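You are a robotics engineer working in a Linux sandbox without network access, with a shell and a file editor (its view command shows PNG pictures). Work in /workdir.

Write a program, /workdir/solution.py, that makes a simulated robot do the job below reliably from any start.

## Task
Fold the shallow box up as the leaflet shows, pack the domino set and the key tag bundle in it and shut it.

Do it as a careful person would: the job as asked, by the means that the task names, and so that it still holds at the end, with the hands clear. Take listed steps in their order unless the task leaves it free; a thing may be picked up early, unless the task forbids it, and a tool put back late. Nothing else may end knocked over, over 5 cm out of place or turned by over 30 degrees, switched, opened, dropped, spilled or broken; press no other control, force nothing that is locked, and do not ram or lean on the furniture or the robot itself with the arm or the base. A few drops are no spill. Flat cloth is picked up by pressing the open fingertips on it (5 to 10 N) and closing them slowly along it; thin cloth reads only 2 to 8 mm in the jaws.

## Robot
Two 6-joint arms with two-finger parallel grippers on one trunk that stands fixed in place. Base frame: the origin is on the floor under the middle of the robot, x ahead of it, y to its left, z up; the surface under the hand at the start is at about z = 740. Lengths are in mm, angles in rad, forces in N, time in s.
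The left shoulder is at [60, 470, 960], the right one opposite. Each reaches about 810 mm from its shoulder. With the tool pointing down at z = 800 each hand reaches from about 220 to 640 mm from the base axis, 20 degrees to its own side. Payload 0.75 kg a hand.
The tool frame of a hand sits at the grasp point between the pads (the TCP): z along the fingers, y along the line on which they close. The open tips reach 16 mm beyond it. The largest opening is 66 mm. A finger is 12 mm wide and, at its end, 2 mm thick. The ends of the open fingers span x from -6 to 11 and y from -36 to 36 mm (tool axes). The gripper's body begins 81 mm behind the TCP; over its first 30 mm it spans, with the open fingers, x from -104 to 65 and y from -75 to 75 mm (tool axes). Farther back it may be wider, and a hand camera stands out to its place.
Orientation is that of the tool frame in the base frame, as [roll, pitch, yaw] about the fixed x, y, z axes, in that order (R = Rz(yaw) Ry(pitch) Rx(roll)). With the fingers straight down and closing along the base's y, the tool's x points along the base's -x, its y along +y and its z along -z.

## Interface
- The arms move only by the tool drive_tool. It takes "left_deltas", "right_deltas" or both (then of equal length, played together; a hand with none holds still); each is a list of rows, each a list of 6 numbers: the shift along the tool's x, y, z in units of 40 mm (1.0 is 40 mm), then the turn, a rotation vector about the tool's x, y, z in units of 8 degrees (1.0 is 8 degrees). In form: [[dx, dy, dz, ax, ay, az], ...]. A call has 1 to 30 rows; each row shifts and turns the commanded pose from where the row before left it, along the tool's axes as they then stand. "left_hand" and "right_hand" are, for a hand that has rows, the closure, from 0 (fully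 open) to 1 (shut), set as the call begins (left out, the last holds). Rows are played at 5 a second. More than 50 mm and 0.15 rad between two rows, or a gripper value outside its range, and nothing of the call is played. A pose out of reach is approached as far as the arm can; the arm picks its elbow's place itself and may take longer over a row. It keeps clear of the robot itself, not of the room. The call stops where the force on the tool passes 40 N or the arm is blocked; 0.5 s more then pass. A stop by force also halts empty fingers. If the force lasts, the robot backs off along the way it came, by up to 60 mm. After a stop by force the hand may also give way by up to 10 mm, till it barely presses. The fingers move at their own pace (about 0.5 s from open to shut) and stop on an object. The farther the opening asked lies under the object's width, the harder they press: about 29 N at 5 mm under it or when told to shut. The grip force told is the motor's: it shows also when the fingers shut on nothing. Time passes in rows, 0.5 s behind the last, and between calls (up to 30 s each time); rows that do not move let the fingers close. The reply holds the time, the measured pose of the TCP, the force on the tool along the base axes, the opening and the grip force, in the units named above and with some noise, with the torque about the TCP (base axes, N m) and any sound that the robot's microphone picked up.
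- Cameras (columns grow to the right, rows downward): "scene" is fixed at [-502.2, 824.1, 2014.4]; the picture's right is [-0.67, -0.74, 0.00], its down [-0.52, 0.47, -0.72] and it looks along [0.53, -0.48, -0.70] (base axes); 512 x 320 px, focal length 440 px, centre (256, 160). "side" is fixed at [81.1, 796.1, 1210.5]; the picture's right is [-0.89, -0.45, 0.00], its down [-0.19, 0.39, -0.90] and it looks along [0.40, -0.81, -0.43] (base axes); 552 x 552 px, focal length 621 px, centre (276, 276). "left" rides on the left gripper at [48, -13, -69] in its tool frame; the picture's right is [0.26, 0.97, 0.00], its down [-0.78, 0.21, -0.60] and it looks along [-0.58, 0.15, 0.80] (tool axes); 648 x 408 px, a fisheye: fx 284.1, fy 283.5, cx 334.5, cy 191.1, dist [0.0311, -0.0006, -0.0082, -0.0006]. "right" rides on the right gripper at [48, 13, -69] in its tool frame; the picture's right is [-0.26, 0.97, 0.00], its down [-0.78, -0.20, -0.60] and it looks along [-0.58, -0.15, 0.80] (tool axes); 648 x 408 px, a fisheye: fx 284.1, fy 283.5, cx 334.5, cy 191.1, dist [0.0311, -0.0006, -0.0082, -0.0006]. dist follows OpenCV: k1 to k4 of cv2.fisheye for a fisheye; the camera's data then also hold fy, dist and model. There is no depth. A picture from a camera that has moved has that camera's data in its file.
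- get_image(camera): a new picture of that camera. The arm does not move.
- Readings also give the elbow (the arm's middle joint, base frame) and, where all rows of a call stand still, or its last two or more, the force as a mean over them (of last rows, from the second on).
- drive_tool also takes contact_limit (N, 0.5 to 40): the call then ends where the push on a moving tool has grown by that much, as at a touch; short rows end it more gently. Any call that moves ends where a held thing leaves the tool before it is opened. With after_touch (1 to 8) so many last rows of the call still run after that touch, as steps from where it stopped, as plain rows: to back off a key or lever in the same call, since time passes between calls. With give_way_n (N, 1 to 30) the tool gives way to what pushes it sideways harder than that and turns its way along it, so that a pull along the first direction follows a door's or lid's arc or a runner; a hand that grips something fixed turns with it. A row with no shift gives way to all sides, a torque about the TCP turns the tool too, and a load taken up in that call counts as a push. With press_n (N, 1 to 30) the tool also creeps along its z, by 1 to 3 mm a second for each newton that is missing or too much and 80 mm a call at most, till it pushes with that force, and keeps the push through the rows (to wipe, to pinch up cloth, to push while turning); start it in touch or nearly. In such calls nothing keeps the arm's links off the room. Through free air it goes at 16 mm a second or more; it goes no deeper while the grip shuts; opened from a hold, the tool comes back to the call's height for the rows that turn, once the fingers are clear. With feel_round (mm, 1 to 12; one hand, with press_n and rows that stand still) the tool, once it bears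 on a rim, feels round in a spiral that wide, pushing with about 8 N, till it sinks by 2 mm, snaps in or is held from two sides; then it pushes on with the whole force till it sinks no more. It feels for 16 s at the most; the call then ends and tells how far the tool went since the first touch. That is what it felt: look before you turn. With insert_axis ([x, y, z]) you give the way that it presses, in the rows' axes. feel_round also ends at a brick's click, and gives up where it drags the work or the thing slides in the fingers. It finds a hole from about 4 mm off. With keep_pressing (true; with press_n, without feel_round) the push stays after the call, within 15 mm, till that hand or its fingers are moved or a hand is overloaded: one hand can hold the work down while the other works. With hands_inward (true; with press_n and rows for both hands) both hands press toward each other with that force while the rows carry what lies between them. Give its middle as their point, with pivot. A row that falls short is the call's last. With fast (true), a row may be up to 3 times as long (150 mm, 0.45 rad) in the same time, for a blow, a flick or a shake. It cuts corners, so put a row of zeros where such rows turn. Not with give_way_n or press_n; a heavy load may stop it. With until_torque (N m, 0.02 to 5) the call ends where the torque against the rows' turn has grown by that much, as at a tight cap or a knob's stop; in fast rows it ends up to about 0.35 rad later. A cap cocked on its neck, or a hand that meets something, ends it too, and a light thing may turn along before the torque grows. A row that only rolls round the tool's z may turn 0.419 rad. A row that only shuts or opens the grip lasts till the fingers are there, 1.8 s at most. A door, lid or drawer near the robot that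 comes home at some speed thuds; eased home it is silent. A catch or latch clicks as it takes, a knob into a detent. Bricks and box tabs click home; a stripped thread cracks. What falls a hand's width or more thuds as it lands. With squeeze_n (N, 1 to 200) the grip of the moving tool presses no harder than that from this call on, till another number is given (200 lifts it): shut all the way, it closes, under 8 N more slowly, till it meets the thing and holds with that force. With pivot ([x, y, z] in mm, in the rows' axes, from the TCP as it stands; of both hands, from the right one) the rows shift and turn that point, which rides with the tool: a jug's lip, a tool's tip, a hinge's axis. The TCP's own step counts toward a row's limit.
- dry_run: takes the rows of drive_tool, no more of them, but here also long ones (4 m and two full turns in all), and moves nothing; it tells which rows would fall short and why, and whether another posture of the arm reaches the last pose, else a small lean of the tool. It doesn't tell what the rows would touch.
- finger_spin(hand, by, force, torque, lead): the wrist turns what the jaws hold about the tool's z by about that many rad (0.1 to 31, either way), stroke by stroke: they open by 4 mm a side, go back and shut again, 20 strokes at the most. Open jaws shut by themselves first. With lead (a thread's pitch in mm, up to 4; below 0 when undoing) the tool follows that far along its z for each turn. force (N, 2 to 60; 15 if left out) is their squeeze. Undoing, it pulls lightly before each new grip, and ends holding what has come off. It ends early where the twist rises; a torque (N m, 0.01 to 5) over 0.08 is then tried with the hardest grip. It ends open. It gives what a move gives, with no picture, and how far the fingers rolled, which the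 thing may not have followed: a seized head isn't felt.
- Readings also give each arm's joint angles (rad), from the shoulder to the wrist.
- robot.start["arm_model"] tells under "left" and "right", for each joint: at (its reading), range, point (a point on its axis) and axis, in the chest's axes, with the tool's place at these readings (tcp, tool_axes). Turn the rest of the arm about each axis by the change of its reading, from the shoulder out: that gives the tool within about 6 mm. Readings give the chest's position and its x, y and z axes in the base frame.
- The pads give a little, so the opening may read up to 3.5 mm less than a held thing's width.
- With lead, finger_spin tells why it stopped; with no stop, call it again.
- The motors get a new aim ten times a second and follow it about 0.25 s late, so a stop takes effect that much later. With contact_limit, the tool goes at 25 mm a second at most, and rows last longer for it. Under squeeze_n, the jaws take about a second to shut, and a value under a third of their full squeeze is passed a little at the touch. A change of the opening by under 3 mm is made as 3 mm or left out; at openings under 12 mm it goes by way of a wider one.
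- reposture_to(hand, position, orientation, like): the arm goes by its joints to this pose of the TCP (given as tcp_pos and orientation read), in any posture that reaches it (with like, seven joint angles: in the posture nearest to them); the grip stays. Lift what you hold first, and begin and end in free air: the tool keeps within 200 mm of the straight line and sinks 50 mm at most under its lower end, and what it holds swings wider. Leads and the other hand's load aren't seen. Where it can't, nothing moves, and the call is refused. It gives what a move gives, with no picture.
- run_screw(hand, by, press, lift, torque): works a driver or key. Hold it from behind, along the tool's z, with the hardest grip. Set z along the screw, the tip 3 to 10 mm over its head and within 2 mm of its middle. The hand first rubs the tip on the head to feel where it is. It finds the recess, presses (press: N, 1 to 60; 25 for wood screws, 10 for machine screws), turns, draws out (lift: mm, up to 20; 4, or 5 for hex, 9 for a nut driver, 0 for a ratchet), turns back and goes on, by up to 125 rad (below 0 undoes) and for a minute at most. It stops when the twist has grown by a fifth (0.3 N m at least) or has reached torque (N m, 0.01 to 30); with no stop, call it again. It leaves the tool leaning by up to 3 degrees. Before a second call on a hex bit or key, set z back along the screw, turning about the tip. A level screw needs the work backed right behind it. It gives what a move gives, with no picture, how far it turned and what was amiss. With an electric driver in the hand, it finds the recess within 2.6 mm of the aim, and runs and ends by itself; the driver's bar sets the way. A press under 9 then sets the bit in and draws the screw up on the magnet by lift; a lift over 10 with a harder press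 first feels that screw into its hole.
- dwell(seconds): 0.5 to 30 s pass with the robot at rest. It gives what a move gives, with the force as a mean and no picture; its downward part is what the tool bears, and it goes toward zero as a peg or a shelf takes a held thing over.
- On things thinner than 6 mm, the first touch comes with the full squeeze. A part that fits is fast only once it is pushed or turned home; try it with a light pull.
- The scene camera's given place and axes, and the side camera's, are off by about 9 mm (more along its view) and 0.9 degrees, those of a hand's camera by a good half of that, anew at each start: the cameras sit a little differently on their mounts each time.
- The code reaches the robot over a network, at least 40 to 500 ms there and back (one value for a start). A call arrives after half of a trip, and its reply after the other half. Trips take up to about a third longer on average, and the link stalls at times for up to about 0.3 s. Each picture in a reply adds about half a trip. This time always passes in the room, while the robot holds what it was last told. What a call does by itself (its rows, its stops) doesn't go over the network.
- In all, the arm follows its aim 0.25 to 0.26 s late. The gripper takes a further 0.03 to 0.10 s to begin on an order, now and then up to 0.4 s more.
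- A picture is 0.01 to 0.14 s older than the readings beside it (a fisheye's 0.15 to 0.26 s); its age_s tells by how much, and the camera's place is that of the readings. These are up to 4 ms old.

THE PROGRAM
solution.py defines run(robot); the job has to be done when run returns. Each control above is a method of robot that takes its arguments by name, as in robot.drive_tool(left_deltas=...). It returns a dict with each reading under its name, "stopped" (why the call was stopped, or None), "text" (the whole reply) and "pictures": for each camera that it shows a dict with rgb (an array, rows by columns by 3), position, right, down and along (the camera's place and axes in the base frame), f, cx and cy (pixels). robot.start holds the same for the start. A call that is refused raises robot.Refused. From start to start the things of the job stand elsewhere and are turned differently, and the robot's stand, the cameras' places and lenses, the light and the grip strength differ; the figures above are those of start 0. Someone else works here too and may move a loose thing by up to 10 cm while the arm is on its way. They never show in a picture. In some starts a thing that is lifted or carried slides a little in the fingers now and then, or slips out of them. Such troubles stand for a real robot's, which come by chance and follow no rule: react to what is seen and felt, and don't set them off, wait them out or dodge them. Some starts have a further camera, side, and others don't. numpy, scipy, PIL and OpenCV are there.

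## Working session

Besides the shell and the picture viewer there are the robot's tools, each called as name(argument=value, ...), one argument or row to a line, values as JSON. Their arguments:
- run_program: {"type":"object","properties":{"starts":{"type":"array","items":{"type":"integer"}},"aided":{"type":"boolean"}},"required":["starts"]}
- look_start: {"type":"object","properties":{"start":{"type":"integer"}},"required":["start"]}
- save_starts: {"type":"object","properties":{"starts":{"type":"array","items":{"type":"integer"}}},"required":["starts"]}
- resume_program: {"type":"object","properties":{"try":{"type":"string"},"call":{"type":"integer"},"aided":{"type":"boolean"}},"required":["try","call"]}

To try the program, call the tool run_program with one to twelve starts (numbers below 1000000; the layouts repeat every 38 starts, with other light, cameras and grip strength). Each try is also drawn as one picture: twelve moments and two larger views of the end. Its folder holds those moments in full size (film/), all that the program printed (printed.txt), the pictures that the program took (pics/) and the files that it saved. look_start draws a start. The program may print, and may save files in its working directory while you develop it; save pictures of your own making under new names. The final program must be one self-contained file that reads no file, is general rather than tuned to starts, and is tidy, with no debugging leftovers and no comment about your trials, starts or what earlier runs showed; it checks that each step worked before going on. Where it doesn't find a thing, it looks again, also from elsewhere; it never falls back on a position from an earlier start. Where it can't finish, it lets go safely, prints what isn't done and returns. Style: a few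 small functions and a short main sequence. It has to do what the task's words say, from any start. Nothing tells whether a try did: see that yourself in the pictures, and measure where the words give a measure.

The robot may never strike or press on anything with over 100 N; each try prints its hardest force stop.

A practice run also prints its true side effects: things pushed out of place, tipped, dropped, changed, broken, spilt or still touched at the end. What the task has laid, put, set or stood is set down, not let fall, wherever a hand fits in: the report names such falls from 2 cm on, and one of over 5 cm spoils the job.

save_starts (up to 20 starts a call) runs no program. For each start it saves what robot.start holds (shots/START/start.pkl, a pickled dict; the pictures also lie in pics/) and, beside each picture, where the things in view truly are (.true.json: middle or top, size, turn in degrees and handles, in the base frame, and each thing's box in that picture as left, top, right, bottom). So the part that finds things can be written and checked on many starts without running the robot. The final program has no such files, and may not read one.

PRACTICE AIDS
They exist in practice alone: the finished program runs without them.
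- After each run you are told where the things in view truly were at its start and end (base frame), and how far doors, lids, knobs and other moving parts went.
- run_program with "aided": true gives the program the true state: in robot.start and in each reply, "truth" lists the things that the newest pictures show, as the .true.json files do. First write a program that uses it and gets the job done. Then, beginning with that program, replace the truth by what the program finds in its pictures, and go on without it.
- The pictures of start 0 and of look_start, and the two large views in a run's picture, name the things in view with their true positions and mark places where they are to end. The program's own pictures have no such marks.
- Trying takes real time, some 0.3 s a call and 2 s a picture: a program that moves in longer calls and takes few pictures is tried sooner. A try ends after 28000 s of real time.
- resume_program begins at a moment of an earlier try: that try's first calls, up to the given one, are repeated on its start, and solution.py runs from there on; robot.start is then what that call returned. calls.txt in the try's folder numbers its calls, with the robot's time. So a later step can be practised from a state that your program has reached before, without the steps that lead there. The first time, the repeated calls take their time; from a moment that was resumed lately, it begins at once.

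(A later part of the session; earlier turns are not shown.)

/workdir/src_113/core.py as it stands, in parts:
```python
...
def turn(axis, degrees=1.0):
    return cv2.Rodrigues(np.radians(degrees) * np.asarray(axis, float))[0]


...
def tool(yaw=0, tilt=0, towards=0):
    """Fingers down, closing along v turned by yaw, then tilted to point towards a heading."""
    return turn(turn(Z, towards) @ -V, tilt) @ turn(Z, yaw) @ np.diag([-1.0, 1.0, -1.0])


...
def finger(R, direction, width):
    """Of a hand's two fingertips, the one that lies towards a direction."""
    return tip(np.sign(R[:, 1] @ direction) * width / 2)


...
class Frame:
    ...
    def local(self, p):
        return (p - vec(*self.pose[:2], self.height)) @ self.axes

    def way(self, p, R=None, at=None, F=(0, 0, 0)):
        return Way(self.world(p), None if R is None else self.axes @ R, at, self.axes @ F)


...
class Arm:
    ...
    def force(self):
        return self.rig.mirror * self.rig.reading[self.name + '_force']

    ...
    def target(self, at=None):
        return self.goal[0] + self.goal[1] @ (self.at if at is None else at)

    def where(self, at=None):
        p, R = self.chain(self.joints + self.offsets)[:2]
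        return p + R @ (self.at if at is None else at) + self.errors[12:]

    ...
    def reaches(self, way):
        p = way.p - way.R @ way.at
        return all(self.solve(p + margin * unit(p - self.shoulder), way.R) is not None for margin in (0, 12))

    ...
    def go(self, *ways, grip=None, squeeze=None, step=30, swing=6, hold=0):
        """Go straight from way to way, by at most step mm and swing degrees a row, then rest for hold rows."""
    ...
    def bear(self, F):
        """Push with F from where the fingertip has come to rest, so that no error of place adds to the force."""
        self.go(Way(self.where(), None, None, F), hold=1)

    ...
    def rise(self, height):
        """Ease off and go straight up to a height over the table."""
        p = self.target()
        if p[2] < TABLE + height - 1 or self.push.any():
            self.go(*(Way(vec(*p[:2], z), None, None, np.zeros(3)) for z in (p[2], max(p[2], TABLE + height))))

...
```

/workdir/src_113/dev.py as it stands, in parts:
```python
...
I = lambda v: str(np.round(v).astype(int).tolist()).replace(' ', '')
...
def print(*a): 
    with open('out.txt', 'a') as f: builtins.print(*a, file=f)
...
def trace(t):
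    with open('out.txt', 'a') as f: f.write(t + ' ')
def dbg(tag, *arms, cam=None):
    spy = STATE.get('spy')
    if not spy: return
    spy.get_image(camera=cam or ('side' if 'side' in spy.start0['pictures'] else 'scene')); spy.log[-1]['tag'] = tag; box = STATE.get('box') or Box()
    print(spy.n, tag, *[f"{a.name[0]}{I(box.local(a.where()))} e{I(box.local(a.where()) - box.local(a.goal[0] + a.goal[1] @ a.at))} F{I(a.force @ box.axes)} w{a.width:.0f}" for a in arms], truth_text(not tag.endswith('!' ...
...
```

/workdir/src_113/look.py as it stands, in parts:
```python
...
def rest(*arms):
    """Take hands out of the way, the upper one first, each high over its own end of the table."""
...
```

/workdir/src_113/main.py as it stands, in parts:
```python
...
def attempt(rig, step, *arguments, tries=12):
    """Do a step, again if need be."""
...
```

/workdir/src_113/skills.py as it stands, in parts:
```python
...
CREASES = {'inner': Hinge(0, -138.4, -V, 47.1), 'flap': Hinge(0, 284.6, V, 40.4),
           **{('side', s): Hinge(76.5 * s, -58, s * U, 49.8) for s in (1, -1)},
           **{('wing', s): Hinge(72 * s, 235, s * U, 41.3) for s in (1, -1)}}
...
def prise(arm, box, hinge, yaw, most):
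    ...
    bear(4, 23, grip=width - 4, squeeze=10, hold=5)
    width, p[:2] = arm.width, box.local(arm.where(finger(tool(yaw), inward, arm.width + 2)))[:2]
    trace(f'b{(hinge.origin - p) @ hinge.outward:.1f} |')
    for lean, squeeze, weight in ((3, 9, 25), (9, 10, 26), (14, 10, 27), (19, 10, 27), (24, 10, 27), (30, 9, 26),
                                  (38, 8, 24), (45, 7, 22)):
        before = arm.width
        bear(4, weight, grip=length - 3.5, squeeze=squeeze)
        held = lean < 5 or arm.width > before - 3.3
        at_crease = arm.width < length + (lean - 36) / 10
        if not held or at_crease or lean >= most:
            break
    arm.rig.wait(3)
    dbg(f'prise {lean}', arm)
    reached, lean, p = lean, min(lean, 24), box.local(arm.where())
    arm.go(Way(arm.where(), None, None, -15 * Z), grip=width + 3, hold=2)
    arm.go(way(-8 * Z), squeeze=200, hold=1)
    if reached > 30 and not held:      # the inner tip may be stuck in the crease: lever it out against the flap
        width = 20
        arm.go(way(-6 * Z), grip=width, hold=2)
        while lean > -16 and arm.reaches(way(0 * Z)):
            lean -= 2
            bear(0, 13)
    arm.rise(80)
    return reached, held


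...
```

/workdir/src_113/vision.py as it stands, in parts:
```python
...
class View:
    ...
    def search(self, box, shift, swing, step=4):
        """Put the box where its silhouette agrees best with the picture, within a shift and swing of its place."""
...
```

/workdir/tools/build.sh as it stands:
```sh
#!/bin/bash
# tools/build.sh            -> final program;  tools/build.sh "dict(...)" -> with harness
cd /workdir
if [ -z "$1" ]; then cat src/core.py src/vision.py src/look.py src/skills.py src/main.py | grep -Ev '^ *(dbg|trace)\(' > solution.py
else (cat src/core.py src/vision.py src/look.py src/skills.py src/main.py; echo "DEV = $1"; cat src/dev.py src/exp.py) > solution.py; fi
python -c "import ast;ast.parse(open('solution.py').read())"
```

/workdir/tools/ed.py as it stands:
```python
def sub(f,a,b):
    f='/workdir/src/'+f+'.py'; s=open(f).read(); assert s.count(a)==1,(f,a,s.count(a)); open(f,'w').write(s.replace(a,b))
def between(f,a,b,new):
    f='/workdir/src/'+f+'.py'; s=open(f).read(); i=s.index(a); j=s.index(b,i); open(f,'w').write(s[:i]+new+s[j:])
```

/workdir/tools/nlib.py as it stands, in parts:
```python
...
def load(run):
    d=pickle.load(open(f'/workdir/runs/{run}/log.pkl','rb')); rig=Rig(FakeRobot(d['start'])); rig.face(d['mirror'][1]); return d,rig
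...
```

```bash
cd /workdir; grep -h "prise" runs/11[0-4]_start*/out.txt runs/10[3-8]_start*/out.txt | cut -c1-250 | sed 's/.*| //' | head -150
```

```text
6.0/18 5.6/19 4.9/20 4.6/23 4.3/23 3.6/23 2.9/22 -2.9/25 207 prise 45 r[64,-60,0] e[-6,0,0] F[5,0,26] w47  RS19
4.3/18 3.9/20 3.2/22 2.6/22 1.9/23 1.2/24 307 prise 30 r[68,-59,2] e[-2,0,3] F[9,1,23] w51  RS51
9.0/27 8.3/28 8.0/27 7.7/27 7.0/26 6.3/25 4.9/23 2.9/24 349 prise 45 r[-64,-60,0] e[2,-2,-1] F[-5,5,24] w53  LS59
2.2/22 1.9/22 1.9/24 1.5/25 1.2/24 0.8/25 0.5/24 0.2/23 392 prise 45 r[-5,-132,2] e[-3,2,-1] F[5,-6,23] w47  IW45 WT3
7.3/17 6.6/19 6.6/22 6.0/24 5.6/26 4.9/25 2.9/15 1.2/25 591 prise 45 l[60,234,1] e[-3,-1,1] F[5,-1,27] w42  RLW53
7.7/29 7.3/25 7.0/26 6.6/28 6.0/26 5.3/25 3.9/22 1.9/23 631 prise 45 l[-61,236,2] e[1,0,0] F[-5,-5,23] w43  LLW60 RLW28
4.5/20 4.1/21 3.8/22 3.5/23 3.1/23 2.8/24 2.4/24 0.1/22 670 prise 45 l[-5,278,2] e[-3,-1,-1] F[6,7,23] w40  LF49
5.6/17 5.3/20 4.9/20 4.6/24 4.3/24 3.6/23 2.6/22 1.2/24 265 prise 45 r[63,-60,2] e[-4,0,1] F[6,0,27] w51  RS51
4.6/20 4.3/22 3.9/24 3.6/23 3.2/24 2.9/25 1.5/23 0.5/22 323 prise 45 r[-70,-64,2] e[1,-2,-1] F[-6,4,22] w50  LS50
2.5/19 2.2/20 2.2/21 1.9/22 1.9/23 1.5/25 0.8/23 0.5/24 363 prise 45 r[-6,-128,2] e[-4,3,-1] F[4,-6,23] w47  IW46 WT3
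9.4/18 9.0/22 8.7/23 8.0/24 7.7/24 6.6/24 4.9/18 3.9/24 582 prise 45 l[60,234,-1] e[-3,-1,1] F[4,-1,27] w45  RLW58
3.9/20 3.6/23 3.2/24 3.2/24 2.6/25 2.2/23 1.5/24 0.2/22 622 prise 45 l[-66,238,1] e[0,1,-1] F[-6,-5,22] w42  LLW51
5.8/19 5.5/21 5.2/22 4.8/22 4.5/25 4.1/23 3.5/23 2.1/21 661 prise 45 l[-6,274,1] e[-4,-4,-1] F[5,5,21] w42  LF52
1.7/20 1.4/18 1.4/22 0.9/22 0.9/23 0.4/22 -0.1/21 219 prise 38 l[67,-60,0] e[-4,0,1] F[7,0,21] w50  LS42
3.2/22 3.0/22 2.7/23 2.7/23 2.2/25 1.7/24 0.9/22 -0.1/23 292 prise 45 l[-71,-62,1] e[1,-3,-1] F[-6,3,23] w50  RS50
2.8/18 2.6/22 2.6/23 2.3/23 2.3/24 1.8/24 1.3/24 1.0/22 334 prise 45 l[-7,-130,1] e[-4,4,-1] F[5,-6,22] w48  IW45 WT4
8.9/16 8.6/18 8.1/22 7.6/20 7.1/24 6.3/23 4.5/17 3.2/25 533 prise 45 r[57,236,2] e[-4,0,0] F[4,0,28] w44  LLW56
4.7/22 4.5/21 3.9/23 3.7/26 3.4/23 2.9/24 1.9/23 0.8/21 592 prise 45 r[-65,237,2] e[1,0,-2] F[-4,-6,22] w42  RLW52
5.4/20 5.1/22 4.6/22 4.3/24 4.1/24 3.5/24 3.0/24 2.0/23 631 prise 45 r[-5,276,3] e[-3,-3,-1] F[4,6,23] w42  LF52
5.8/17 5.8/19 5.1/21 4.8/22 4.4/24 3.7/24 3.0/21 -4.7/23 244 prise 45 l[58,-60,0] e[-8,0,-1] F[4,0,25] w45  LS19
3.0/16 2.7/20 2.0/20 1.6/22 1.0/25 0.2/21 339 prise 30 l[65,-59,3] e[-3,0,1] F[9,1,23] w50  LS51
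7.2/26 6.9/26 6.5/27 6.2/27 5.5/24 4.8/25 3.7/24 2.0/24 399 prise 45 l[-66,-60,1] e[1,-1,-1] F[-5,5,24] w52  RS58
4.3/20 4.0/24 4.0/25 4.0/24 3.7/26 3.3/25 2.6/23 2.2/24 440 prise 45 l[-7,-128,2] e[-4,5,-1] F[4,-6,23] w49  IW46 WT5
6.3/15 5.9/19 5.6/21 5.2/23 4.9/25 4.2/23 2.5/18 1.0/26 660 prise 45 r[59,237,3] e[-3,0,1] F[4,0,29] w42  LLW54
7.7/26 7.3/27 6.6/28 6.3/26 5.9/25 4.5/23 2.8/23 1.7/21 700 prise 45 r[-62,236,2] e[0,1,-1] F[-5,-6,21] w43  RLW58
2.6/21 2.6/22 2.3/23 1.9/22 1.9/24 1.6/25 0.9/24 0.2/24 742 prise 45 r[-4,278,3] e[-3,-2,-1] F[6,6,23] w41  LF49
5.3/17 5.1/20 4.5/20 4.3/23 3.9/24 3.2/26 2.5/21 1.2/24 225 prise 45 r[66,-58,1] e[-4,0,2] F[5,0,28] w51  RS52
9.0/26 8.6/24 8.1/24 7.7/25 7.0/25 6.2/25 4.9/24 3.6/24 267 prise 45 r[-64,-59,0] e[3,-2,-1] F[-7,5,24] w53  LS59
3.3/21 3.2/21 3.0/25 3.0/24 2.7/25 2.4/24 1.9/24 1.4/23 308 prise 45 r[-5,-132,2] e[-2,2,-1] F[4,-4,24] w48  IW46 WT4
6.4/17 6.2/20 5.8/21 5.2/22 4.8/22 4.3/22 3.3/18 2.0/25 522 prise 45 l[64,234,-1] e[-2,-1,2] F[6,0,27] w43  RLW55
6.9/26 6.5/26 6.2/25 5.8/25 5.1/25 4.5/26 3.4/24 2.1/23 564 prise 45 l[-62,237,-1] e[1,2,-1] F[-4,-5,22] w43  LLW59 RLW28
7.4/20 7.1/21 6.7/23 6.3/24 5.7/24 5.4/25 4.5/24 3.3/22 604 prise 45 l[-6,274,-2] e[-4,-3,-2] F[6,5,23] w44  LF53
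4.7/17 4.3/20 4.0/22 3.7/23 3.3/24 2.7/21 1.0/20 -1.0/24 237 prise 45 r[66,-59,2] e[-3,0,1] F[6,2,26] w49  RS48
2.7/20 2.3/20 2.0/21 2.0/22 1.7/23 1.4/24 0.4/24 -6.2/22 279 prise 45 r[-70,-64,-1] e[1,-4,-4] F[-4,5,20] w44  LS17
6.1/18 5.6/21 5.3/21 4.9/24 4.4/27 3.9/25 2.4/20 -0.3/18 280 prise 45 r[65,-58,-1] e[-5,1,0] F[5,-1,22] w50  RS50
6.0/25 5.5/25 5.1/27 4.8/24 4.3/27 3.6/25 2.1/24 1.4/23 341 prise 45 r[-66,-61,1] e[1,-1,0] F[-4,5,23] w51  LS56
2.0/18 1.9/19 1.7/20 1.5/22 1.4/24 1.0/25 0.7/24 0.2/22 382 prise 45 r[-10,-129,1] e[-4,5,-1] F[6,-6,22] w47  IW45 WT3
7.3/16 7.0/18 6.6/19 6.1/21 5.6/26 5.1/21 3.2/16 1.9/22 612 prise 45 l[60,236,1] e[-4,-1,0] F[8,-2,24] w43  RLW54
7.2/27 6.6/28 6.3/27 6.0/27 5.5/26 4.8/26 3.2/24 0.4/23 676 prise 45 l[-63,236,1] e[0,0,-1] F[-6,-4,20] w42  LLW57
4.8/21 4.7/22 4.3/23 4.0/23 3.6/25 3.1/24 2.6/24 1.4/22 718 prise 45 l[-5,277,1] e[-4,-1,-3] F[5,6,24] w41  LF49
-7.2/25 184 prise 45 r[57,-58,-4] e[-9,1,-4] F[5,2,25] w42  RS18
4.0/17 3.5/18 3.1/20 2.7/20 2.3/22 1.6/22 0.8/17 249 prise 38 r[66,-60,2] e[-5,-1,2] F[8,2,19] w50  RS53
4.8/21 4.4/21 4.2/24 3.7/24 3.3/25 2.9/25 2.1/24 0.6/22 323 prise 45 r[-68,-62,2] e[1,-2,-1] F[-2,7,23] w50  LS50
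6.9/21 6.7/22 6.4/22 6.2/24 5.8/25 5.6/26 5.0/24 3.7/24 363 prise 45 r[-5,-126,1] e[-4,4,-1] F[5,-6,22] w51  IW43 WT8
12.5/18 11.8/19 11.4/24 10.8/21 10.1/24 9.1/23 6.6/16 4.9/25 561 prise 45 l[59,236,1] e[-4,0,1] F[5,0,28] w46  RLW59
2.4/22 2.2/22 1.7/25 1.5/22 1.3/24 0.9/24 0.3/22 -0.6/19 603 prise 45 l[-67,238,1] e[1,1,-1] F[-4,-7,20] w41  LLW50 RLW31
7.5/21 7.1/22 6.6/22 6.4/23 5.8/24 5.4/23 4.5/22 3.1/23 645 prise 45 l[-7,278,2] e[-3,-4,-1] F[6,5,25] w44  LF53
6.1/19 5.7/19 5.3/22 5.0/26 4.2/22 3.8/25 2.7/22 0.5/20 234 prise 45 r[64,-58,2] e[-5,1,1] F[6,-1,22] w50  RS50
8.3/29 7.9/27 7.6/24 6.8/25 6.4/26 5.7/25 4.2/24 2.4/23 293 prise 45 r[-66,-61,1] e[1,-1,-1] F[-4,5,22] w52  LS56
6.2/19 6.2/20 5.8/21 5.4/22 5.4/22 5.1/25 4.3/23 4.0/23 333 prise 45 r[-8,-124,2] e[-5,6,-2] F[4,-6,23] w48  IW45 WT4
5.7/18 5.3/21 4.9/21 4.6/23 4.2/25 3.5/24 2.7/18 1.2/24 585 prise 45 l[63,233,3] e[-3,-2,2] F[4,-1,28] w42  RLW53
9.0/29 8.7/28 7.9/27 7.5/26 6.8/27 6.1/26 4.6/22 3.1/22 625 prise 45 l[-59,236,2] e[2,0,0] F[-4,-7,22] w44  LLW61
4.4/21 4.0/22 3.6/23 3.6/23 3.3/24 2.9/25 2.1/23 -0.1/22 665 prise 45 l[-6,276,2] e[-3,-2,-1] F[5,7,23] w40  LF49
7.8/17 7.4/19 7.0/21 6.5/22 6.1/23 5.4/24 4.1/20 2.3/22 262 prise 45 l[65,-57,0] e[-3,1,2] F[7,1,25] w52  LS54
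4.1/20 3.9/22 3.7/24 3.2/23 3.0/25 2.3/24 1.7/23 0.6/23 303 prise 45 l[-69,-63,0] e[1,-2,-2] F[-6,3,24] w50  RS50
3.3/20 3.1/21 2.8/24 2.6/24 2.4/24 2.2/23 1.7/24 1.3/23 346 prise 45 l[-7,-129,0] e[-4,4,-1] F[4,-6,24] w48  IW46 WT4
5.6/17 5.1/20 4.9/24 4.7/26 4.0/27 3.6/23 2.3/19 1.6/27 585 prise 45 r[63,235,2] e[-4,-1,2] F[4,-1,29] w43  LLW53
4.5/21 4.0/23 3.8/24 3.4/24 3.1/25 2.7/24 1.8/23 0.5/22 648 prise 45 r[-65,237,2] e[1,0,-1] F[-5,-5,23] w42  RLW50
4.3/19 4.0/21 3.6/23 3.4/22 2.9/23 2.7/24 2.1/23 1.4/24 688 prise 45 r[-6,277,2] e[-3,-3,-1] F[6,5,24] w41  LF50
5.6/17 5.3/18 5.0/24 4.7/21 4.1/21 3.6/23 2.4/21 0.7/25 243 prise 45 l[62,-57,0] e[-4,1,2] F[4,-1,28] w50  LS51
6.7/25 6.2/23 5.9/24 5.6/26 5.0/26 4.4/26 3.3/25 2.1/23 285 prise 45 l[-64,-60,1] e[3,-2,-1] F[-7,4,24] w52  RS57
5.1/22 3.9/24 3.9/24 3.7/24 3.4/24 3.1/23 2.5/24 1.9/22 325 prise 45 l[-2,-129,1] e[-1,2,-1] F[6,-6,24] w49  IW44 WT6
12.6/19 12.1/21 11.5/21 10.9/23 10.3/24 8.3/18 6.5/17 4.2/24 535 prise 45 r[58,235,0] e[-5,0,-1] F[5,-2,25] w46  LLW58
7.7/27 7.4/25 7.1/26 6.5/25 6.0/26 4.8/25 3.6/24 1.9/21 575 prise 45 r[-61,237,1] e[1,0,-1] F[-4,-8,20] w43  LLW30 RLW60
3.7/23 3.4/23 3.1/21 3.1/23 2.5/23 2.2/25 1.6/22 0.8/22 617 prise 45 r[-5,278,1] e[-4,-3,-2] F[5,5,22] w41  LF50
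6.2/18 5.8/19 5.5/24 4.9/24 4.6/25 3.8/22 2.9/23 1.3/17 246 prise 45 l[65,-60,2] e[-5,0,1] F[7,2,18] w51  LS51
8.0/26 7.6/28 7.1/28 6.5/28 6.0/27 5.3/25 3.8/24 2.2/22 305 prise 45 l[-65,-60,2] e[1,-2,-1] F[-5,6,22] w52  RS58
4.7/22 4.6/21 4.6/22 4.4/23 4.2/24 3.8/25 3.3/23 2.8/23 345 prise 45 l[-9,-126,3] e[-5,5,-2] F[4,-5,22] w50  IW44 WT6
6.2/17 6.0/20 5.7/23 5.3/23 4.8/22 4.2/21 3.0/18 1.7/25 598 prise 45 r[58,235,3] e[-3,0,1] F[5,-1,28] w43  LLW54
8.4/30 7.8/28 7.5/29 6.9/28 6.4/26 5.5/27 4.2/23 2.3/22 671 prise 45 r[-60,235,2] e[1,1,0] F[-4,-5,22] w44  RLW61
4.4/19 4.1/19 3.9/23 3.5/24 3.3/23 3.0/24 2.3/23 1.7/23 732 prise 45 r[-6,274,3] e[-4,-4,-1] F[5,7,23] w42  LF50
8.4/16 7.5/19 7.2/20 -1.8/24 179 prise 19 r[62,-59,0] e[-7,0,-1] F[3,-3,24] w48  RS5
5.2/17 4.9/21 4.6/22 4.3/22 3.6/23 3.0/21 1.1/19 224 prise 38 r[66,-59,1] e[-4,-1,1] F[9,2,20] w51  RS48
3.3/19 3.0/22 2.7/23 2.4/24 2.0/24 1.7/26 1.1/24 -1.8/22 298 prise 45 r[-73,-62,1] e[-1,-2,-2] F[-7,3,22] w48  LS47
4.7/21 4.4/21 4.4/23 4.1/24 3.8/23 3.5/23 2.8/25 2.5/24 338 prise 45 r[-6,-126,1] e[-3,4,-1] F[6,-6,22] w49  IW42 WT7
4.1/17 3.8/18 3.5/19 3.2/22 2.9/25 -5.8/21 530 prise 30 l[59,235,0] e[-6,0,-1] F[7,0,20] w36  RLW7
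8.3/16 7.7/19 7.3/21 6.7/23 6.1/21 5.4/21 3.5/18 612 prise 38 l[58,234,3] e[-5,0,1] F[9,-2,19] w45  RLW54
5.1/21 4.8/22 4.5/24 4.1/27 -5.1/22 668 prise 24 l[-62,238,1] e[4,1,-2] F[-2,-5,22] w36  LLW6
5.4/20 4.8/23 4.5/22 4.1/21 3.8/23 2.9/23 0.9/25 711 prise 38 l[-65,238,2] e[0,1,-1] F[-6,-5,25] w42  LLW50
4.4/20 4.4/22 4.1/24 3.8/22 3.4/23 -5.5/21 748 prise 30 l[-3,275,0] e[-2,-4,-2] F[6,4,21] w35  LF9
3.4/19 3.1/20 2.8/21 2.5/24 2.2/24 1.8/24 0.9/24 791 prise 38 l[-2,279,2] e[0,-1,-1] F[6,6,24] w41  LF53
6.3/18 6.1/20 5.6/22 5.2/23 4.8/25 4.2/23 -5.9/22 208 prise 38 r[62,-59,1] e[-7,0,-1] F[6,0,20] w44  RS12
2.3/19 1.9/20 1.6/23 1.2/25 0.8/25 -0.2/21 -1.5/20 308 prise 38 r[68,-58,3] e[-3,1,2] F[9,1,21] w48  RS52
9.0/26 8.8/26 8.2/25 7.7/26 7.1/26 6.3/25 4.6/25 0.2/24 368 prise 45 r[-68,-61,1] e[-1,-3,-1] F[-5,5,25] w50  LS56
3.9/22 3.7/21 3.7/24 3.5/26 3.3/24 2.9/25 2.5/23 1.8/23 464 prise 45 r[-6,-130,2] e[-4,3,-2] F[5,-5,23] w48  IW46 WT4
5.7/18 5.3/20 5.1/23 4.9/20 4.3/23 3.6/22 -6.0/18 675 prise 38 l[58,236,0] e[-6,0,-1] F[7,-1,18] w35  RLW14
5.3/17 4.9/20 4.5/22 4.1/24 3.4/24 2.8/24 762 prise 30 l[63,236,2] e[-2,0,2] F[10,-1,23] w44  RLW48
8.3/25 7.8/25 7.4/27 7.0/24 6.4/27 5.7/24 3.8/23 1.7/23 803 prise 45 l[-61,236,1] e[1,1,0] F[-5,-6,23] w43  LLW58
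4.1/22 3.9/23 3.7/22 3.3/25 3.1/24 2.6/25 -1.8/22 842 prise 38 l[-5,275,0] e[-4,-5,-2] F[5,3,21] w34  LF12
3.9/22 3.7/21 3.3/24 3.1/23 2.6/25 2.2/24 1.6/24 907 prise 38 l[-2,278,3] e[0,-2,0] F[6,6,24] w42  LF50
-6.8/24 224 prise 45 r[61,-59,1] e[-8,-1,-3] F[4,-1,26] w43  RS18
6.1/18 5.6/19 5.2/21 4.7/21 4.0/22 3.1/23 1.7/19 290 prise 38 r[63,-59,4] e[-5,0,1] F[8,3,19] w52  RS55
4.7/23 4.5/21 4.0/23 3.8/22 3.3/23 2.9/24 2.2/23 0.1/22 361 prise 45 r[-71,-62,4] e[1,-2,-2] F[-6,5,22] w50  LS49
4.4/20 4.2/21 4.2/22 4.0/23 3.7/24 3.5/25 3.0/25 2.4/22 400 prise 45 r[-6,-126,5] e[-3,5,0] F[6,-5,23] w49  IW43 WT7
7.5/17 7.0/19 6.8/22 6.3/22 5.8/25 5.2/23 3.6/20 1.5/23 614 prise 45 l[61,235,1] e[-3,-1,1] F[8,-2,26] w43  RLW52
2.6/22 2.4/22 2.2/23 1.9/25 1.7/24 1.3/24 0.8/23 -2.0/22 656 prise 45 l[-68,240,1] e[-1,2,-2] F[-6,-4,24] w39  LLW47
4.2/21 4.0/23 3.8/23 3.3/24 3.1/24 2.6/23 2.2/23 -1.3/22 696 prise 45 l[-4,281,1] e[-1,1,-1] F[5,8,22] w39  LF47
3.3/22 2.8/23 2.6/22 2.2/24 1.9/25 1.5/24 761 prise 30 l[-3,279,2] e[-1,-1,0] F[4,5,24] w42  LF43
5.8/18 5.4/19 5.0/20 4.8/23 4.4/23 3.7/23 2.7/21 1.4/23 255 prise 45 r[68,-58,-2] e[-4,1,1] F[6,1,26] w51  RS53
1.6/22 1.4/22 1.2/22 0.8/22 0.6/26 0.4/25 -0.7/23 298 prise 38 r[-71,-64,0] e[1,-2,-2] F[-6,4,23] w49  LS40
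5.4/23 5.4/21 5.2/23 5.0/23 4.8/23 4.6/22 4.1/22 3.7/23 339 prise 45 r[-6,-127,0] e[-3,3,-1] F[5,-5,22] w49  IW42 WT7
9.1/17 8.7/19 8.3/20 7.8/24 7.2/21 6.4/23 4.9/19 3.2/27 568 prise 45 l[58,236,2] e[-5,0,0] F[4,0,29] w45  RLW56
5.5/22 5.1/22 4.9/23 4.5/24 4.1/25 3.4/24 2.8/24 1.1/23 609 prise 45 l[-65,237,4] e[2,1,0] F[-4,-6,23] w42  LLW51
5.6/21 5.2/21 4.7/24 4.5/23 4.1/25 3.7/24 3.1/23 2.4/23 649 prise 45 l[-4,276,4] e[-2,-3,-1] F[6,6,23] w43  LF52
5.9/19 5.6/19 5.2/22 4.8/22 -5.3/24 201 prise 24 r[60,-58,2] e[-8,0,-1] F[4,-3,24] w44  RS6
5.1/18 4.7/19 4.3/23 4.0/24 3.5/24 2.9/26 0.9/20 280 prise 38 r[67,-57,2] e[-3,0,1] F[9,2,21] w51  RS49
1.9/22 1.7/21 1.5/23 1.2/24 1.0/26 0.6/26 0.1/23 321 prise 38 r[-71,-64,3] e[1,-1,-2] F[-6,4,24] w50  LS41
2.3/19 2.1/23 2.0/23 1.8/24 1.6/24 1.3/24 0.8/24 0.4/22 362 prise 45 r[-6,-129,3] e[-3,4,-2] F[6,-6,22] w47  IW45 WT4
5.1/19 4.8/20 4.5/24 4.1/23 3.6/22 -6.6/24 576 prise 30 l[60,236,3] e[-6,-1,1] F[5,1,21] w36  RLW10
5.7/17 5.3/19 4.9/22 4.5/26 3.9/24 3.2/22 623 prise 30 l[62,236,5] e[-3,0,2] F[10,-2,22] w44  RLW46
3.7/22 3.4/22 3.1/25 2.8/25 2.5/25 -1.8/22 694 prise 30 l[-64,239,3] e[3,0,-1] F[-3,-5,23] w39  LLW9
0.7/23 0.4/22 0.2/22 -0.1/25 -0.3/25 -0.8/26 736 prise 30 l[-68,239,3] e[-1,0,-1] F[-6,-4,26] w40  LLW42
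5.0/21 4.6/22 4.3/24 4.0/25 3.7/24 3.3/25 1.6/24 1.1/23 777 prise 45 l[-2,278,3] e[-1,-1,-1] F[4,7,22] w41  LF50
-6.3/22 225 prise 45 r[63,-59,-3] e[-8,0,-2] F[6,2,25] w43  RS20
2.8/17 2.5/17 2.0/18 0.1/19 -0.2/20 -0.8/21 309 prise 30 r[65,-59,0] e[-4,0,0] F[9,1,20] w49  RS50
4.9/20 4.8/23 4.4/23 4.0/25 3.6/25 3.2/25 -1.5/22 351 prise 38 r[-67,-64,-1] e[3,-4,-3] F[-4,5,21] w44  LS15
1.2/19 0.9/22 0.6/24 0.1/22 -0.2/23 -0.7/26 418 prise 30 r[-70,-61,1] e[2,0,0] F[-7,3,26] w49  LS47
-0.9/18 -1.0/22 -1.0/22 -1.3/24 -1.5/24 456 prise 24 r[-4,-133,1] e[-2,2,-2] F[3,-6,24] w45  IW24
1.4/20 1.2/22 1.1/24 0.7/25 0.6/26 0.3/24 -0.4/24 537 prise 38 r[-5,-131,1] e[-2,2,-1] F[5,-6,24] w47  IW47 WT3
8.6/16 8.3/19 8.0/21 7.5/22 6.9/23 6.2/22 4.5/19 2.9/25 767 prise 45 l[60,234,0] e[-3,0,1] F[6,-1,27] w44  RLW54
5.7/23 5.6/24 5.3/24 4.8/24 4.5/25 3.8/24 2.2/23 -1.0/22 810 prise 45 l[-66,238,1] e[-1,1,-1] F[-6,-4,23] w40  LLW48
5.7/19 5.4/22 5.0/24 4.7/25 4.2/23 3.9/24 -5.0/21 848 prise 38 l[-7,274,0] e[-4,-6,-3] F[6,4,21] w35  LF12
5.4/22 4.9/22 4.6/25 4.2/25 3.8/26 3.3/25 1.8/24 913 prise 38 l[-4,277,2] e[-1,-1,0] F[5,7,24] w42  LF52
5.4/19 5.2/22 5.0/23 4.3/24 4.1/24 3.4/25 2.6/23 -1.0/19 226 prise 45 r[65,-59,1] e[-5,0,0] F[8,2,22] w49  RS48
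3.4/18 3.2/21 3.0/23 2.6/24 2.1/23 1.9/23 1.0/24 -0.3/23 287 prise 45 r[-71,-62,2] e[0,-2,-2] F[-6,5,23] w50  LS49
2.6/20 2.4/23 2.4/23 2.2/24 2.0/25 1.7/24 1.3/23 0.9/22 327 prise 45 r[-5,-130,3] e[-4,4,-1] F[5,-6,22] w48  IW44 WT4
5.6/18 5.3/19 4.9/22 4.7/22 4.2/23 3.8/25 2.7/21 1.4/25 545 prise 45 l[63,234,1] e[-2,-1,3] F[6,-1,29] w43  RLW53
4.0/22 3.8/23 3.4/24 2.9/25 2.7/25 2.3/24 1.2/24 0.3/23 589 prise 45 l[-66,239,0] e[0,1,-1] F[-5,-6,24] w42  LLW50
3.6/20 3.4/20 3.2/22 2.7/22 2.5/24 2.1/24 1.6/23 1.0/21 629 prise 45 l[-3,277,0] e[-3,-3,-2] F[5,5,22] w41  LF50
8.2/16 7.7/17 7.4/20 7.0/21 6.4/24 5.7/22 4.2/19 2.4/25 242 prise 45 r[63,-58,0] e[-5,1,1] F[5,0,29] w52  RS53
6.4/28 6.2/26 5.7/25 5.2/26 4.7/26 4.2/26 2.7/24 1.7/22 316 prise 45 r[-65,-60,1] e[2,-2,0] F[-4,6,22] w52  LS57
-0.1/21 -0.1/21 -0.3/23 -0.6/24 -0.6/24 -0.9/24 355 prise 30 r[-3,-133,1] e[-1,3,-1] F[4,-7,25] w46  IW31
3.9/20 3.4/21 3.1/23 2.9/25 2.4/24 1.9/24 397 prise 30 r[-3,-131,2] e[-1,2,-1] F[5,-8,24] w49  IW38 WT9
5.7/18 5.5/22 4.9/23 4.7/25 4.2/24 3.7/25 1.9/17 1.2/28 586 prise 45 l[61,234,2] e[-4,-1,1] F[3,1,31] w42  RLW52
9.5/26 9.2/26 8.7/26 7.9/24 7.5/26 6.5/26 5.2/23 3.5/23 649 prise 45 l[-59,236,2] e[3,2,0] F[-5,-6,23] w45  LLW61
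7.6/21 7.1/23 6.8/22 6.4/26 6.1/25 5.6/25 4.1/23 3.4/21 688 prise 45 l[-6,276,1] e[-3,-1,-2] F[5,5,21] w42  LF52
2.9/18 2.6/17 2.2/21 2.0/24 1.7/24 1.1/24 0.8/21 -1.9/23 223 prise 45 r[68,-58,3] e[-2,1,1] F[6,1,26] w48  RS47
1.7/18 1.3/21 1.1/22 0.8/25 0.6/23 0.2/23 -0.5/23 279 prise 38 r[-72,-63,2] e[0,-1,-1] F[-6,4,23] w49  LS41
2.9/18 2.8/20 2.6/22 2.4/22 2.2/23 1.9/24 1.3/23 1.0/24 320 prise 45 r[-6,-128,2] e[-5,4,-1] F[3,-7,24] w48  IW44 WT5
7.7/17 7.5/18 6.9/20 6.6/20 6.0/22 5.3/22 3.9/19 2.3/24 531 prise 45 l[60,235,1] e[-4,-1,2] F[7,-1,26] w44  RLW54
2.1/20 1.7/22 1.5/24 1.4/21 1.2/23 0.6/24 0.3/24 -2.2/22 592 prise 45 l[-67,240,1] e[0,2,-1] F[-6,-6,24] w39  LLW46
3.7/22 3.3/20 3.2/25 2.8/24 2.6/25 2.3/25 1.7/23 -0.6/23 635 prise 45 l[-3,281,1] e[-1,0,0] F[6,5,24] w40  LF48
9.9/17 9.6/18 9.1/19 8.5/20 8.0/22 7.2/20 5.3/20 3.9/25 199 prise 45 r[62,-59,-1] e[-4,0,1] F[4,0,27] w54  RS55
5.0/22 5.0/22 4.5/23 4.2/24 3.7/24 3.4/22 2.6/25 1.2/23 240 prise 45 r[-68,-64,0] e[2,-2,-1] F[-6,5,23] w51  LS50
3.7/22 3.4/22 3.4/23 3.1/25 2.9/24 2.6/25 2.0/24 1.5/24 282 prise 45 r[-4,-126,0] e[-2,4,0] F[5,-5,24] w48  IW45 WT5
2.0/16 1.8/19 1.5/22 1.2/21 1.0/23 0.7/21 -0.4/22 246 prise 38 l[67,-58,2] e[-3,1,2] F[10,1,21] w49  LS42
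4.5/21 4.2/23 3.9/23 3.7/24 3.1/26 2.6/24 0.4/23 -1.7/22 285 prise 45 l[-71,-63,0] e[-1,-3,-3] F[-7,3,23] w48  RS47
2.3/19 2.3/20 2.0/22 1.8/22 1.8/25 1.5/24 1.0/22 0.4/23 326 prise 45 l[-6,-130,1] e[-4,3,-2] F[6,-6,21] w46  IW46 WT2
6.2/18 5.9/18 5.7/22 5.4/21 4.9/23 4.3/24 3.0/19 1.6/25 539 prise 45 r[60,236,3] e[-5,0,1] F[7,0,26] w43  LLW53
5.7/23 5.4/23 5.1/24 -4.6/20 608 prise 19 r[-61,239,3] e[5,1,-2] F[-2,-6,20] w37  RLW4
```

```bash
cd /workdir; python - <<'E'
import glob,re
rows=[]
for f in sorted(glob.glob('runs/1[01][0-9]_start*/out.txt')):
    L=open(f).read().split('\n'); step=''
    for i,l in enumerate(L):
        if l.startswith('=='): step=l.split()[3] if len(l.split())>4 else ''
        m=re.search(r'\| (.*) \d+ prise (\d+)',l)
        if m:
            g=[float(x.split('/')[0]) for x in m.group(1).split() if '/' in x]
            nx=[x for x in L[i+1:i+4] if ' at ' in x]
            if nx and len(g)>=7:
                r=re.search(r'=(-?\d+)',nx[0])
                rows.append((step,int(m.group(2)),g[6],g[-1],l.split('  ')[-1],r.group(1) if r else None,nx[0].split('|')[-1].split(']')[-1]))
for r in sorted(rows,key=lambda r:(r[0][0],r[2])):
    if r[2]<2.2: print(*r)
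E
```

```text
flap 38 -5.0 -5.0 LF12 6  LF7
flap 38 -3.2 -3.2 LF15 9  LF8
flap 38 -1.8 -1.8 LF12 7  LF7
flap 38 -0.7 -0.7 LF40 19  LF18
flap 38 0.2 0.2 LF51 28  LF25
flap 38 0.4 0.4 LF52 28  LF26
flap 45 0.5 0.2 LF49 21  LF24
flap 45 0.5 -0.6 LF47 21  LF24
flap 45 0.8 0.3 LF48 21  LF24
flap 38 0.9 0.9 LF53 28  LF26
flap 45 0.9 0.2 LF49 19  LF25
flap 45 1.0 0.2 LF49 20  LF25
flap 45 1.0 0.6 LF50 20  LF25
flap 45 1.1 0.8 LF49 24  LF24
flap 45 1.2 0.6 LF49 20  LF24
flap 45 1.4 1.0 LF50 26  LF25
flap 45 1.5 0.0 LF59 30  LF31
flap 38 1.6 1.6 LF50 25  LF25
flap 45 1.6 1.1 LF50 23  LF25
flap 45 1.6 1.0 LF50 27  LF25
flap 45 1.6 1.2 LF51 26  LF26
flap 45 1.6 1.0 LF50 24  LF24
flap 45 1.6 0.8 LF50 21  LF25
flap 45 1.7 1.3 LF50 21  LF25
flap 45 1.7 -0.6 LF48 26  LF23
flap 38 1.7 1.7 LF53 26  LF27
flap 38 1.8 1.8 LF52 24  LF26
flap 45 1.8 1.3 LF50 21  LF25
flap 45 1.8 1.0 LF50 26  LF25
flap 45 1.8 -0.4 LF48 23  LF24
flap 45 1.9 1.2 LF50 20  LF24
flap 45 2.1 -1.3 LF47 9  LF9
flap 45 2.1 -0.1 LF49 21  LF24
flap 45 2.1 1.4 LF50 21  LF25
inner 38 -0.4 -0.4 IW47 WT3 22  IW22 WT0
inner 45 0.5 0.2 IW45 WT3 22  IW22 WT0
inner 45 0.7 0.2 IW45 WT3 20  IW22 WT0
inner 45 0.8 -0.5 IW61 WT5 31  IW32 WT1
inner 45 0.8 0.4 IW45 WT4 21  IW21 WT0
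inner 45 0.8 0.3 IW44 WT3 21  IW21 WT0
inner 45 0.8 0.5 IW46 WT3 22  IW22 WT0
inner 45 1.0 0.4 IW46 WT2 20  IW21 WT0
inner 45 1.0 0.6 IW46 21  IW22
inner 45 1.2 0.8 IW44 WT5 17  IW20 WT0
inner 45 1.3 0.9 IW44 WT4 20  IW21 WT0
inner 45 1.3 1.0 IW44 WT5 20  IW20 WT0
inner 45 1.3 0.8 IW45 WT4 20  IW21 WT0
inner 45 1.3 1.0 IW45 WT4 21  IW21 WT0
inner 45 1.7 -0.5 IW46 WT2 20  IW22 WT0
inner 45 1.7 1.3 IW46 WT4 22  IW21 WT0
inner 45 1.9 0.0 IW46 WT2 21  IW22 WT0
inner 45 1.9 1.1 IW44 WT4 20  IW21 WT0
inner 45 1.9 1.4 IW46 WT4 20  IW22 WT0
inner 45 2.0 1.5 IW45 WT5 21  IW21 WT1
inner 45 2.1 1.7 IW45 WT5 18  IW21 WT1
inner 45 2.1 1.8 IW44 WT6 21  IW20 WT1
s- 38 -5.9 -5.9 LS13 5  LS9
s+ 38 -5.9 -5.9 RS12 9  RS10
s+ 38 -5.0 -5.0 RS16 10  RS11
s+ 38 -2.7 -2.7 RS11 10  RS9
s+ 38 -2.2 -2.2 LS14 8  LS10
s+ 38 -1.5 -1.5 RS52 25  RS26
s- 38 -1.5 -1.5 LS15 10  LS12
s+ 38 -1.2 -1.2 LS53 25  LS27
s- 38 -0.8 -0.8 LS40 20  LS18
s- 38 -0.8 -0.8 LS47 10  LS18
s- 38 -0.7 -0.7 LS40 21  LS18
s- 38 -0.5 -0.5 LS41 21  LS19
s+ 38 -0.5 -0.5 RS41 21  RS20
s+ 38 -0.4 -0.4 LS42 19  LS20
s- 38 -0.3 -0.3 LS41 25  LS19
s+ 38 -0.3 -0.3 RS52 26  RS26
s- 38 -0.1 -0.1 LS41 21  LS19
s+ 38 -0.1 -0.1 LS42 20  LS19
s+ 38 0.0 0.0 RS41 20  RS20
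s- 38 0.1 0.1 LS41 21  LS19
s- 38 0.3 0.3 LS48 11  LS19
s- 45 0.4 -1.7 RS47 25  RS23
s- 45 0.4 -6.2 LS17 None loosen: stopped in row 3 (right hand): the force on the tool passed its limit at 40 N (the readings are from after the stop); the commanded pose is now the measured one
s+ 38 0.5 0.5 RS42 20  RS19
s- 45 0.5 -3.2 LS46 14  LS17
s+ 45 0.5 -0.6 RS48 22  RS24
s+ 38 0.7 0.7 RS56 25  RS29
s+ 45 0.8 -1.9 RS47 23  RS23
s+ 38 0.8 0.8 RS53 24  RS27
s+ 38 0.9 0.9 RS49 24  RS24
s+ 38 0.9 0.9 LS54 26  LS28
s- 38 0.9 0.9 LS49 10  LS18
s- 45 0.9 0.0 LS49 27  LS24
s- 45 0.9 -0.1 RS50 26  RS25
s+ 45 1.0 -0.2 RS50 24  RS25
s- 45 1.0 -0.3 LS49 25  LS24
s+ 45 1.0 -1.0 RS48 22  RS24
s+ 38 1.1 1.1 RS48 22  RS24
s- 45 1.1 -1.8 LS47 23  LS23
s+ 45 1.2 -0.8 RS49 24  RS24
s+ 45 1.3 0.3 RS50 25  RS25
s+ 45 1.3 0.5 RS50 22  RS24
s- 45 1.3 0.5 LS51 28  LS25
s+ 45 1.3 0.6 LS51 24  LS25
s+ 45 1.4 0.1 RS50 25  RS25
s- 45 1.4 0.6 LS50 28  LS25
s+ 45 1.5 -1.2 RS48 22  RS23
s- 45 1.5 -0.5 LS49 26  LS24
s- 45 1.5 0.5 LS50 26  LS25
s- 45 1.6 -0.1 LS61 33  LS32
s+ 38 1.7 1.7 RS55 28  RS28
s- 45 1.7 0.2 RS55 27  RS28
s- 45 1.7 0.6 RS50 26  RS25
s+ 38 1.8 1.8 RS58 28  RS30
s+ 45 2.0 0.7 RS50 23  RS25
s- 45 2.1 1.4 LS56 27  LS29
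s- 45 2.1 0.6 LS50 30  LS25
w+ 38 -6.0 -6.0 RLW14 11  RLW10
w+ 38 -4.4 -4.4 RLW18 10  RLW9
w- 38 -1.5 -1.5 LLW56 29  LLW29
w- 38 -0.7 -0.7 LLW48 10  LLW19
w- 38 -0.1 -0.1 LLW49 10  LLW19
w- 38 0.0 0.0 RLW47 25  RLW23
w+ 38 0.1 0.1 RLW43 22  
w- 45 0.3 -2.2 LLW46 24  LLW22
w- 45 0.3 -0.6 LLW50 RLW31 24  LLW25
w- 38 0.4 0.4 LLW41 23  LLW19
w- 45 0.4 -0.4 LLW48 26  LLW24
w- 45 0.4 -2.3 LLW54 29  LLW28
w- 45 0.5 -5.9 LLW16 7  LLW13
w- 38 0.5 0.5 LLW49 23  LLW24
w- 45 0.5 -1.3 LLW49 RLW20 27  LLW24
w- 45 0.8 -2.0 LLW47 25  LLW23
w- 38 0.9 0.9 LLW50 26  LLW25
w- 45 1.1 0.3 LLW50 28  LLW25
w+ 45 1.2 -1.2 RLW50 26  RLW25
w- 45 1.2 0.3 LLW50 27  LLW25
w+ 45 1.3 0.1 RLW51 28  RLW26
w+ 45 1.3 -0.4 RLW52 26  RLW26
w- 45 1.5 0.2 LLW51 29  LLW26
w- 45 1.6 1.2 LLW52 27  LLW26
w- 45 1.7 -0.3 LLW55 30  LLW29
w- 45 1.8 0.5 RLW50 28  RLW25
w+ 45 1.9 1.2 RLW52 26  RLW26
w+ 45 1.9 1.0 RLW52 28  RLW26
w- 38 1.9 1.9 LLW48 27  LLW24
w- 45 1.9 0.8 RLW52 29  RLW26
w- 38 2.1 2.1 LLW52 10  LLW20
w+ 38 2.1 2.1 RLW57 29  RLW30
```

```bash
cd /workdir; cat tools/nlib.py | head -30; python - <<'E'
import pickle,numpy as np
L=pickle.load(open('runs/114_start5334/log.pkl','rb'))['log']
for e in L:
    if 274<=e['n']<=288:
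        r=e['r']; print(e['n'],e['f'],round(r['t'],1),np.round(r['right_tcp_pos']),np.round(r['right_force']),r['right_width'],r['stopped'], e.get('tag'))
E
sed -n 275,290p runs/114_start5334/calls.txt | cut -c1-200
```

```text
# offline access to the new program and its logs
import pickle, numpy as np, cv2, sys
src=''.join(open(f'/workdir/src/{n}.py').read() for n in ('core','vision','look','skills','main'))
exec(compile(src,'prog','exec'))
np.set_printoptions(suppress=True, linewidth=220, precision=2)
def dbg(*a,**k): pass
trace=dbg; I=lambda v:str(np.round(v).astype(int).tolist()).replace(' ','')
class FakeRobot:
    class Refused(Exception): pass
    def __init__(s,start): s.start=start
def load(run):
    d=pickle.load(open(f'/workdir/runs/{run}/log.pkl','rb')); rig=Rig(FakeRobot(d['start'])); rig.face(d['mirror'][1]); return d,rig
def views(d,rig):
    out=[]; last=d['start']
    for e in d['log']:
        if e['f']!='get_image': last=e['r']; continue
        if e['cam'] in('left','right'):
            arm=[a for a in rig.arms if a.name==e['cam']][0]
            v=View(arm,np.delete(last[arm.name+'_joint angles'],2),e['pic']); v.n=e['n']; v.e=e; out.append(v)
    return out
def project(v,P,camera=None):
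    (eye,axes),lens=camera or v.camera,v.lens
    x,y,z=np.moveaxis((P-eye)@axes,-1,0); r=np.hypot(x,y)+1e-9; a=np.minimum(np.arctan2(r,z),1.4); s=a*np.polyval([*lens['dist'][::-1],1],a**2)/r
    return np.stack([lens['f']*x*s+lens['cx'],lens['fy']*y*s+lens['cy']],-1)
def draw(v,box=None,camera=None,text=''):
    im=np.ascontiguousarray(v.lens['rgb'][...,::-1]).copy()
    if box is not None:
        for p in project(v,box.edges()[0][:,1],camera): cv2.circle(im,(int(p[0]*8),int(p[1]*8)),6,(0,0,255),-1,cv2.LINE_AA,3)
    cv2.putText(im,f'{v.n} {text}',(5,22),0,.7,(255,255,255),2); return im
def sheet(ims,path,cols=3,scale=1):
274 drive_tool 306.1 [ 314. -154.  768.] [-5.  5. 23.] 51.5 None None
275 drive_tool 307.3 [ 317. -154.  770.] [-5.  5. 24.] 51.2 None None
276 drive_tool 308.7 [ 321. -154.  771.] [-6.  6. 24.] 50.2 None None
277 drive_tool 310.6 [ 324. -157.  770.] [-3.  6. 22.] 43.6 None None
278 dwell 314.2 [ 324. -157.  770.] [-4.  5. 20.] 43.9 None None
275 307.3 s drive_tool
276 308.7 s drive_tool
277 310.6 s drive_tool
278 314.2 s dwell
279 314.3 s get_image
280 315.6 s drive_tool
281 317.2 s drive_tool
282 318.7 s drive_tool
283 318.8 s get_image
284 320.5 s drive_tool
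285 322.1 s drive_tool
286 323.8 s reposture_to
287 325.2 s drive_tool
288 326.7 s reposture_to
289 327.9 s drive_tool
290 329.0 s dwellTraceback (most recent call last):
  File "<stdin>", line 5, in <module>
KeyError: 't'
```

```bash
cd /workdir; python - <<'E'
exec(open('tools/ed.py').read())
sub('skills',"at_crease = arm.width < length + (lean - 36) / 10","at_crease = arm.width < length + (lean - 31) / 5")
sub('skills','''        width = 20
        arm.go(way(-6 * Z), grip=width, hold=2)
''','''        for width in np.linspace(width, 20, 7)[1:]:
            bear(0, 10, grip=width, hold=1)
''')
E
python - <<'E'
import pickle,numpy as np
np.set_printoptions(suppress=True,precision=1)
L=pickle.load(open('/workdir/runs/114_start5334/log.pkl','rb'))['log']
for e in L:
    if 274<=e['n']<=288 and e['f']!='get_image':
        r=e['r']; a=e['arms']['right']; print(e['n'],e['f'],round(r['t'],1),np.round(r['right_tcp_pos']),np.round(r['right_force']),r['right_width'],r['stopped'], a['at'],a['push'],a['goal'][0]+a['goal'][1]@a['at'])
E
```

```text
274 drive_tool 306.1 [ 314. -154.  768.] [-5.  5. 23.] 51.5 None [  2.5 -28.9  16. ] [  4.   -0.1 -29. ] [ 332.2 -160.8  744.4]
275 drive_tool 307.3 [ 317. -154.  770.] [-5.  5. 24.] 51.2 None [  2.5 -28.9  16. ] [  4.   -0.1 -28. ] [ 332.2 -160.8  744. ]
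276 drive_tool 308.7 [ 321. -154.  771.] [-6.  6. 24.] 50.2 None [  2.5 -28.9  16. ] [  4.   -0.1 -26. ] [ 332.2 -160.8  743.7]
277 drive_tool 310.6 [ 324. -157.  770.] [-3.  6. 22.] 43.6 None [  2.5 -28.9  16. ] [  4.   -0.1 -24. ] [ 332.2 -160.8  743.7]
278 dwell 314.2 [ 324. -157.  770.] [-4.  5. 20.] 43.9 None [  2.5 -28.9  16. ] [  4.   -0.1 -24. ] [ 332.2 -160.8  743.7]
280 drive_tool 315.6 [ 323. -158.  774.] [ 0.  2. 14.] 57.1 None [  2.5 -28.9  16. ] [ -0.  -0. -15.] [ 333.2 -164.8  739.3]
281 drive_tool 317.2 [ 314. -158.  769.] [-1. -1. 10.] 57.8 None [  2.5 -28.9  16. ] [ 0.  0. -8.] [ 333.2 -164.8  739.3]
282 drive_tool 318.7 [ 329. -157.  762.] [0. 0. 0.] 19.8 stopped in row 3 (right hand): the force on the tool passed its limit at 40 N (the readings are from after the stop); the commanded pose is now the measured one [  2.5 -11.   16. ] [ 0.  0. -6.] [ 333.2 -164.8  739.3]
284 drive_tool 320.5 [ 329. -157.  764.] [0. 0. 2.] 31.7 None [  2.5 -11.   16. ] [0. 0. 0.] [ 330.6 -163.9  743.5]
285 drive_tool 322.1 [ 327. -159.  875.] [-0. -0. -1.] 31.7 None [  2.5 -11.   16. ] [0. 0. 0.] [ 330.6 -163.9  860. ]
286 reposture_to 323.8 [ 317. -394. 1006.] [2. 1. 1.] 31.7 None [  2.5 -11.   16. ] [0. 0. 0.] [ 330.6 -163.9  860. ]
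287 drive_tool 325.2 [ 317. -395. 1005.] [1. 0. 0.] 31.7 None [ 2.5  0.  16. ] [0. 0. 0.] [ 310. -400.  990.]
288 reposture_to 326.7 [ 345. -149.  898.] [-2. -2. -0.] 31.7 None [ 2.5  0.  16. ] [0. 0. 0.] [ 310. -400.  990.]
```

```bash
cd /workdir; python - <<'E'
import pickle,numpy as np
d='/workdir/runs/114_start5334/'
L={e['n']:e for e in pickle.load(open(d+'log.pkl','rb'))['log']}
S=pickle.load(open(d+'state245.pkl','rb')); e=L[281]
for a in S['arms']:
    a.update({k:v for k,v in e['arms'][a['name']].items()})
    print(a.keys())
S['rig']['reading']=e['r']; S['box']['pose']=e['box'][0]
# 'sent' is logged before it is updated: take the one logged with the next call
for a in S['arms']: a['sent']=L[282]['arms'][a['name']]['sent']
pickle.dump(S,open(d+'state281.pkl','wb'))
E
cp src/exp.py dev/exp_lid.py
cat > src/exp.py <<'E'

def experiment(rig, box):
    arm, hinge = rig.front, CREASES['side', -1]; yaw = 90; inward = -hinge.outward
    width, lean, p = 55.8, 24, box.local(arm.target())
    def way(F):
        return box.way(p, hinge.turn(lean) @ tool(yaw), finger(tool(yaw), inward, width + 2), F)
    def bear(push=0, weight=22, **jaws):
        arm.go(way(push * inward - (weight + 2) * Z), swing=2, **jaws)
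        p[2] -= np.clip(weight - arm.force[2], -10, 5) / 10
        trace(f'{arm.width:.0f}/{lean}/{I(arm.force)}{I(box.local(arm.where()))}')
    for width in np.linspace(width, 20, 7)[1:]:
        bear(0, 10, grip=width, hold=1)
    dbg('closed!', arm)
    while lean > -16 and arm.reaches(way(0 * Z)):
        lean -= 2
        bear(0, 13)
    dbg('levered!', arm)
    arm.rise(80)
    dbg('risen!', arm)
    rest(arm)
    dbg('rest!', arm)
    attempt(rig, loosen, box, ('side', -1), tries=3)
E
tools/build.sh "dict(resume=('114_start5334',281), exp=1)"
```

```text
dict_keys(['side', 'name', 'shoulder', 'errors', 'mount', 'at', 'aim', 'goal', 'push', 'slack', 'sent'])
dict_keys(['side', 'name', 'shoulder', 'errors', 'mount', 'at', 'aim', 'goal', 'push', 'slack', 'sent'])
```

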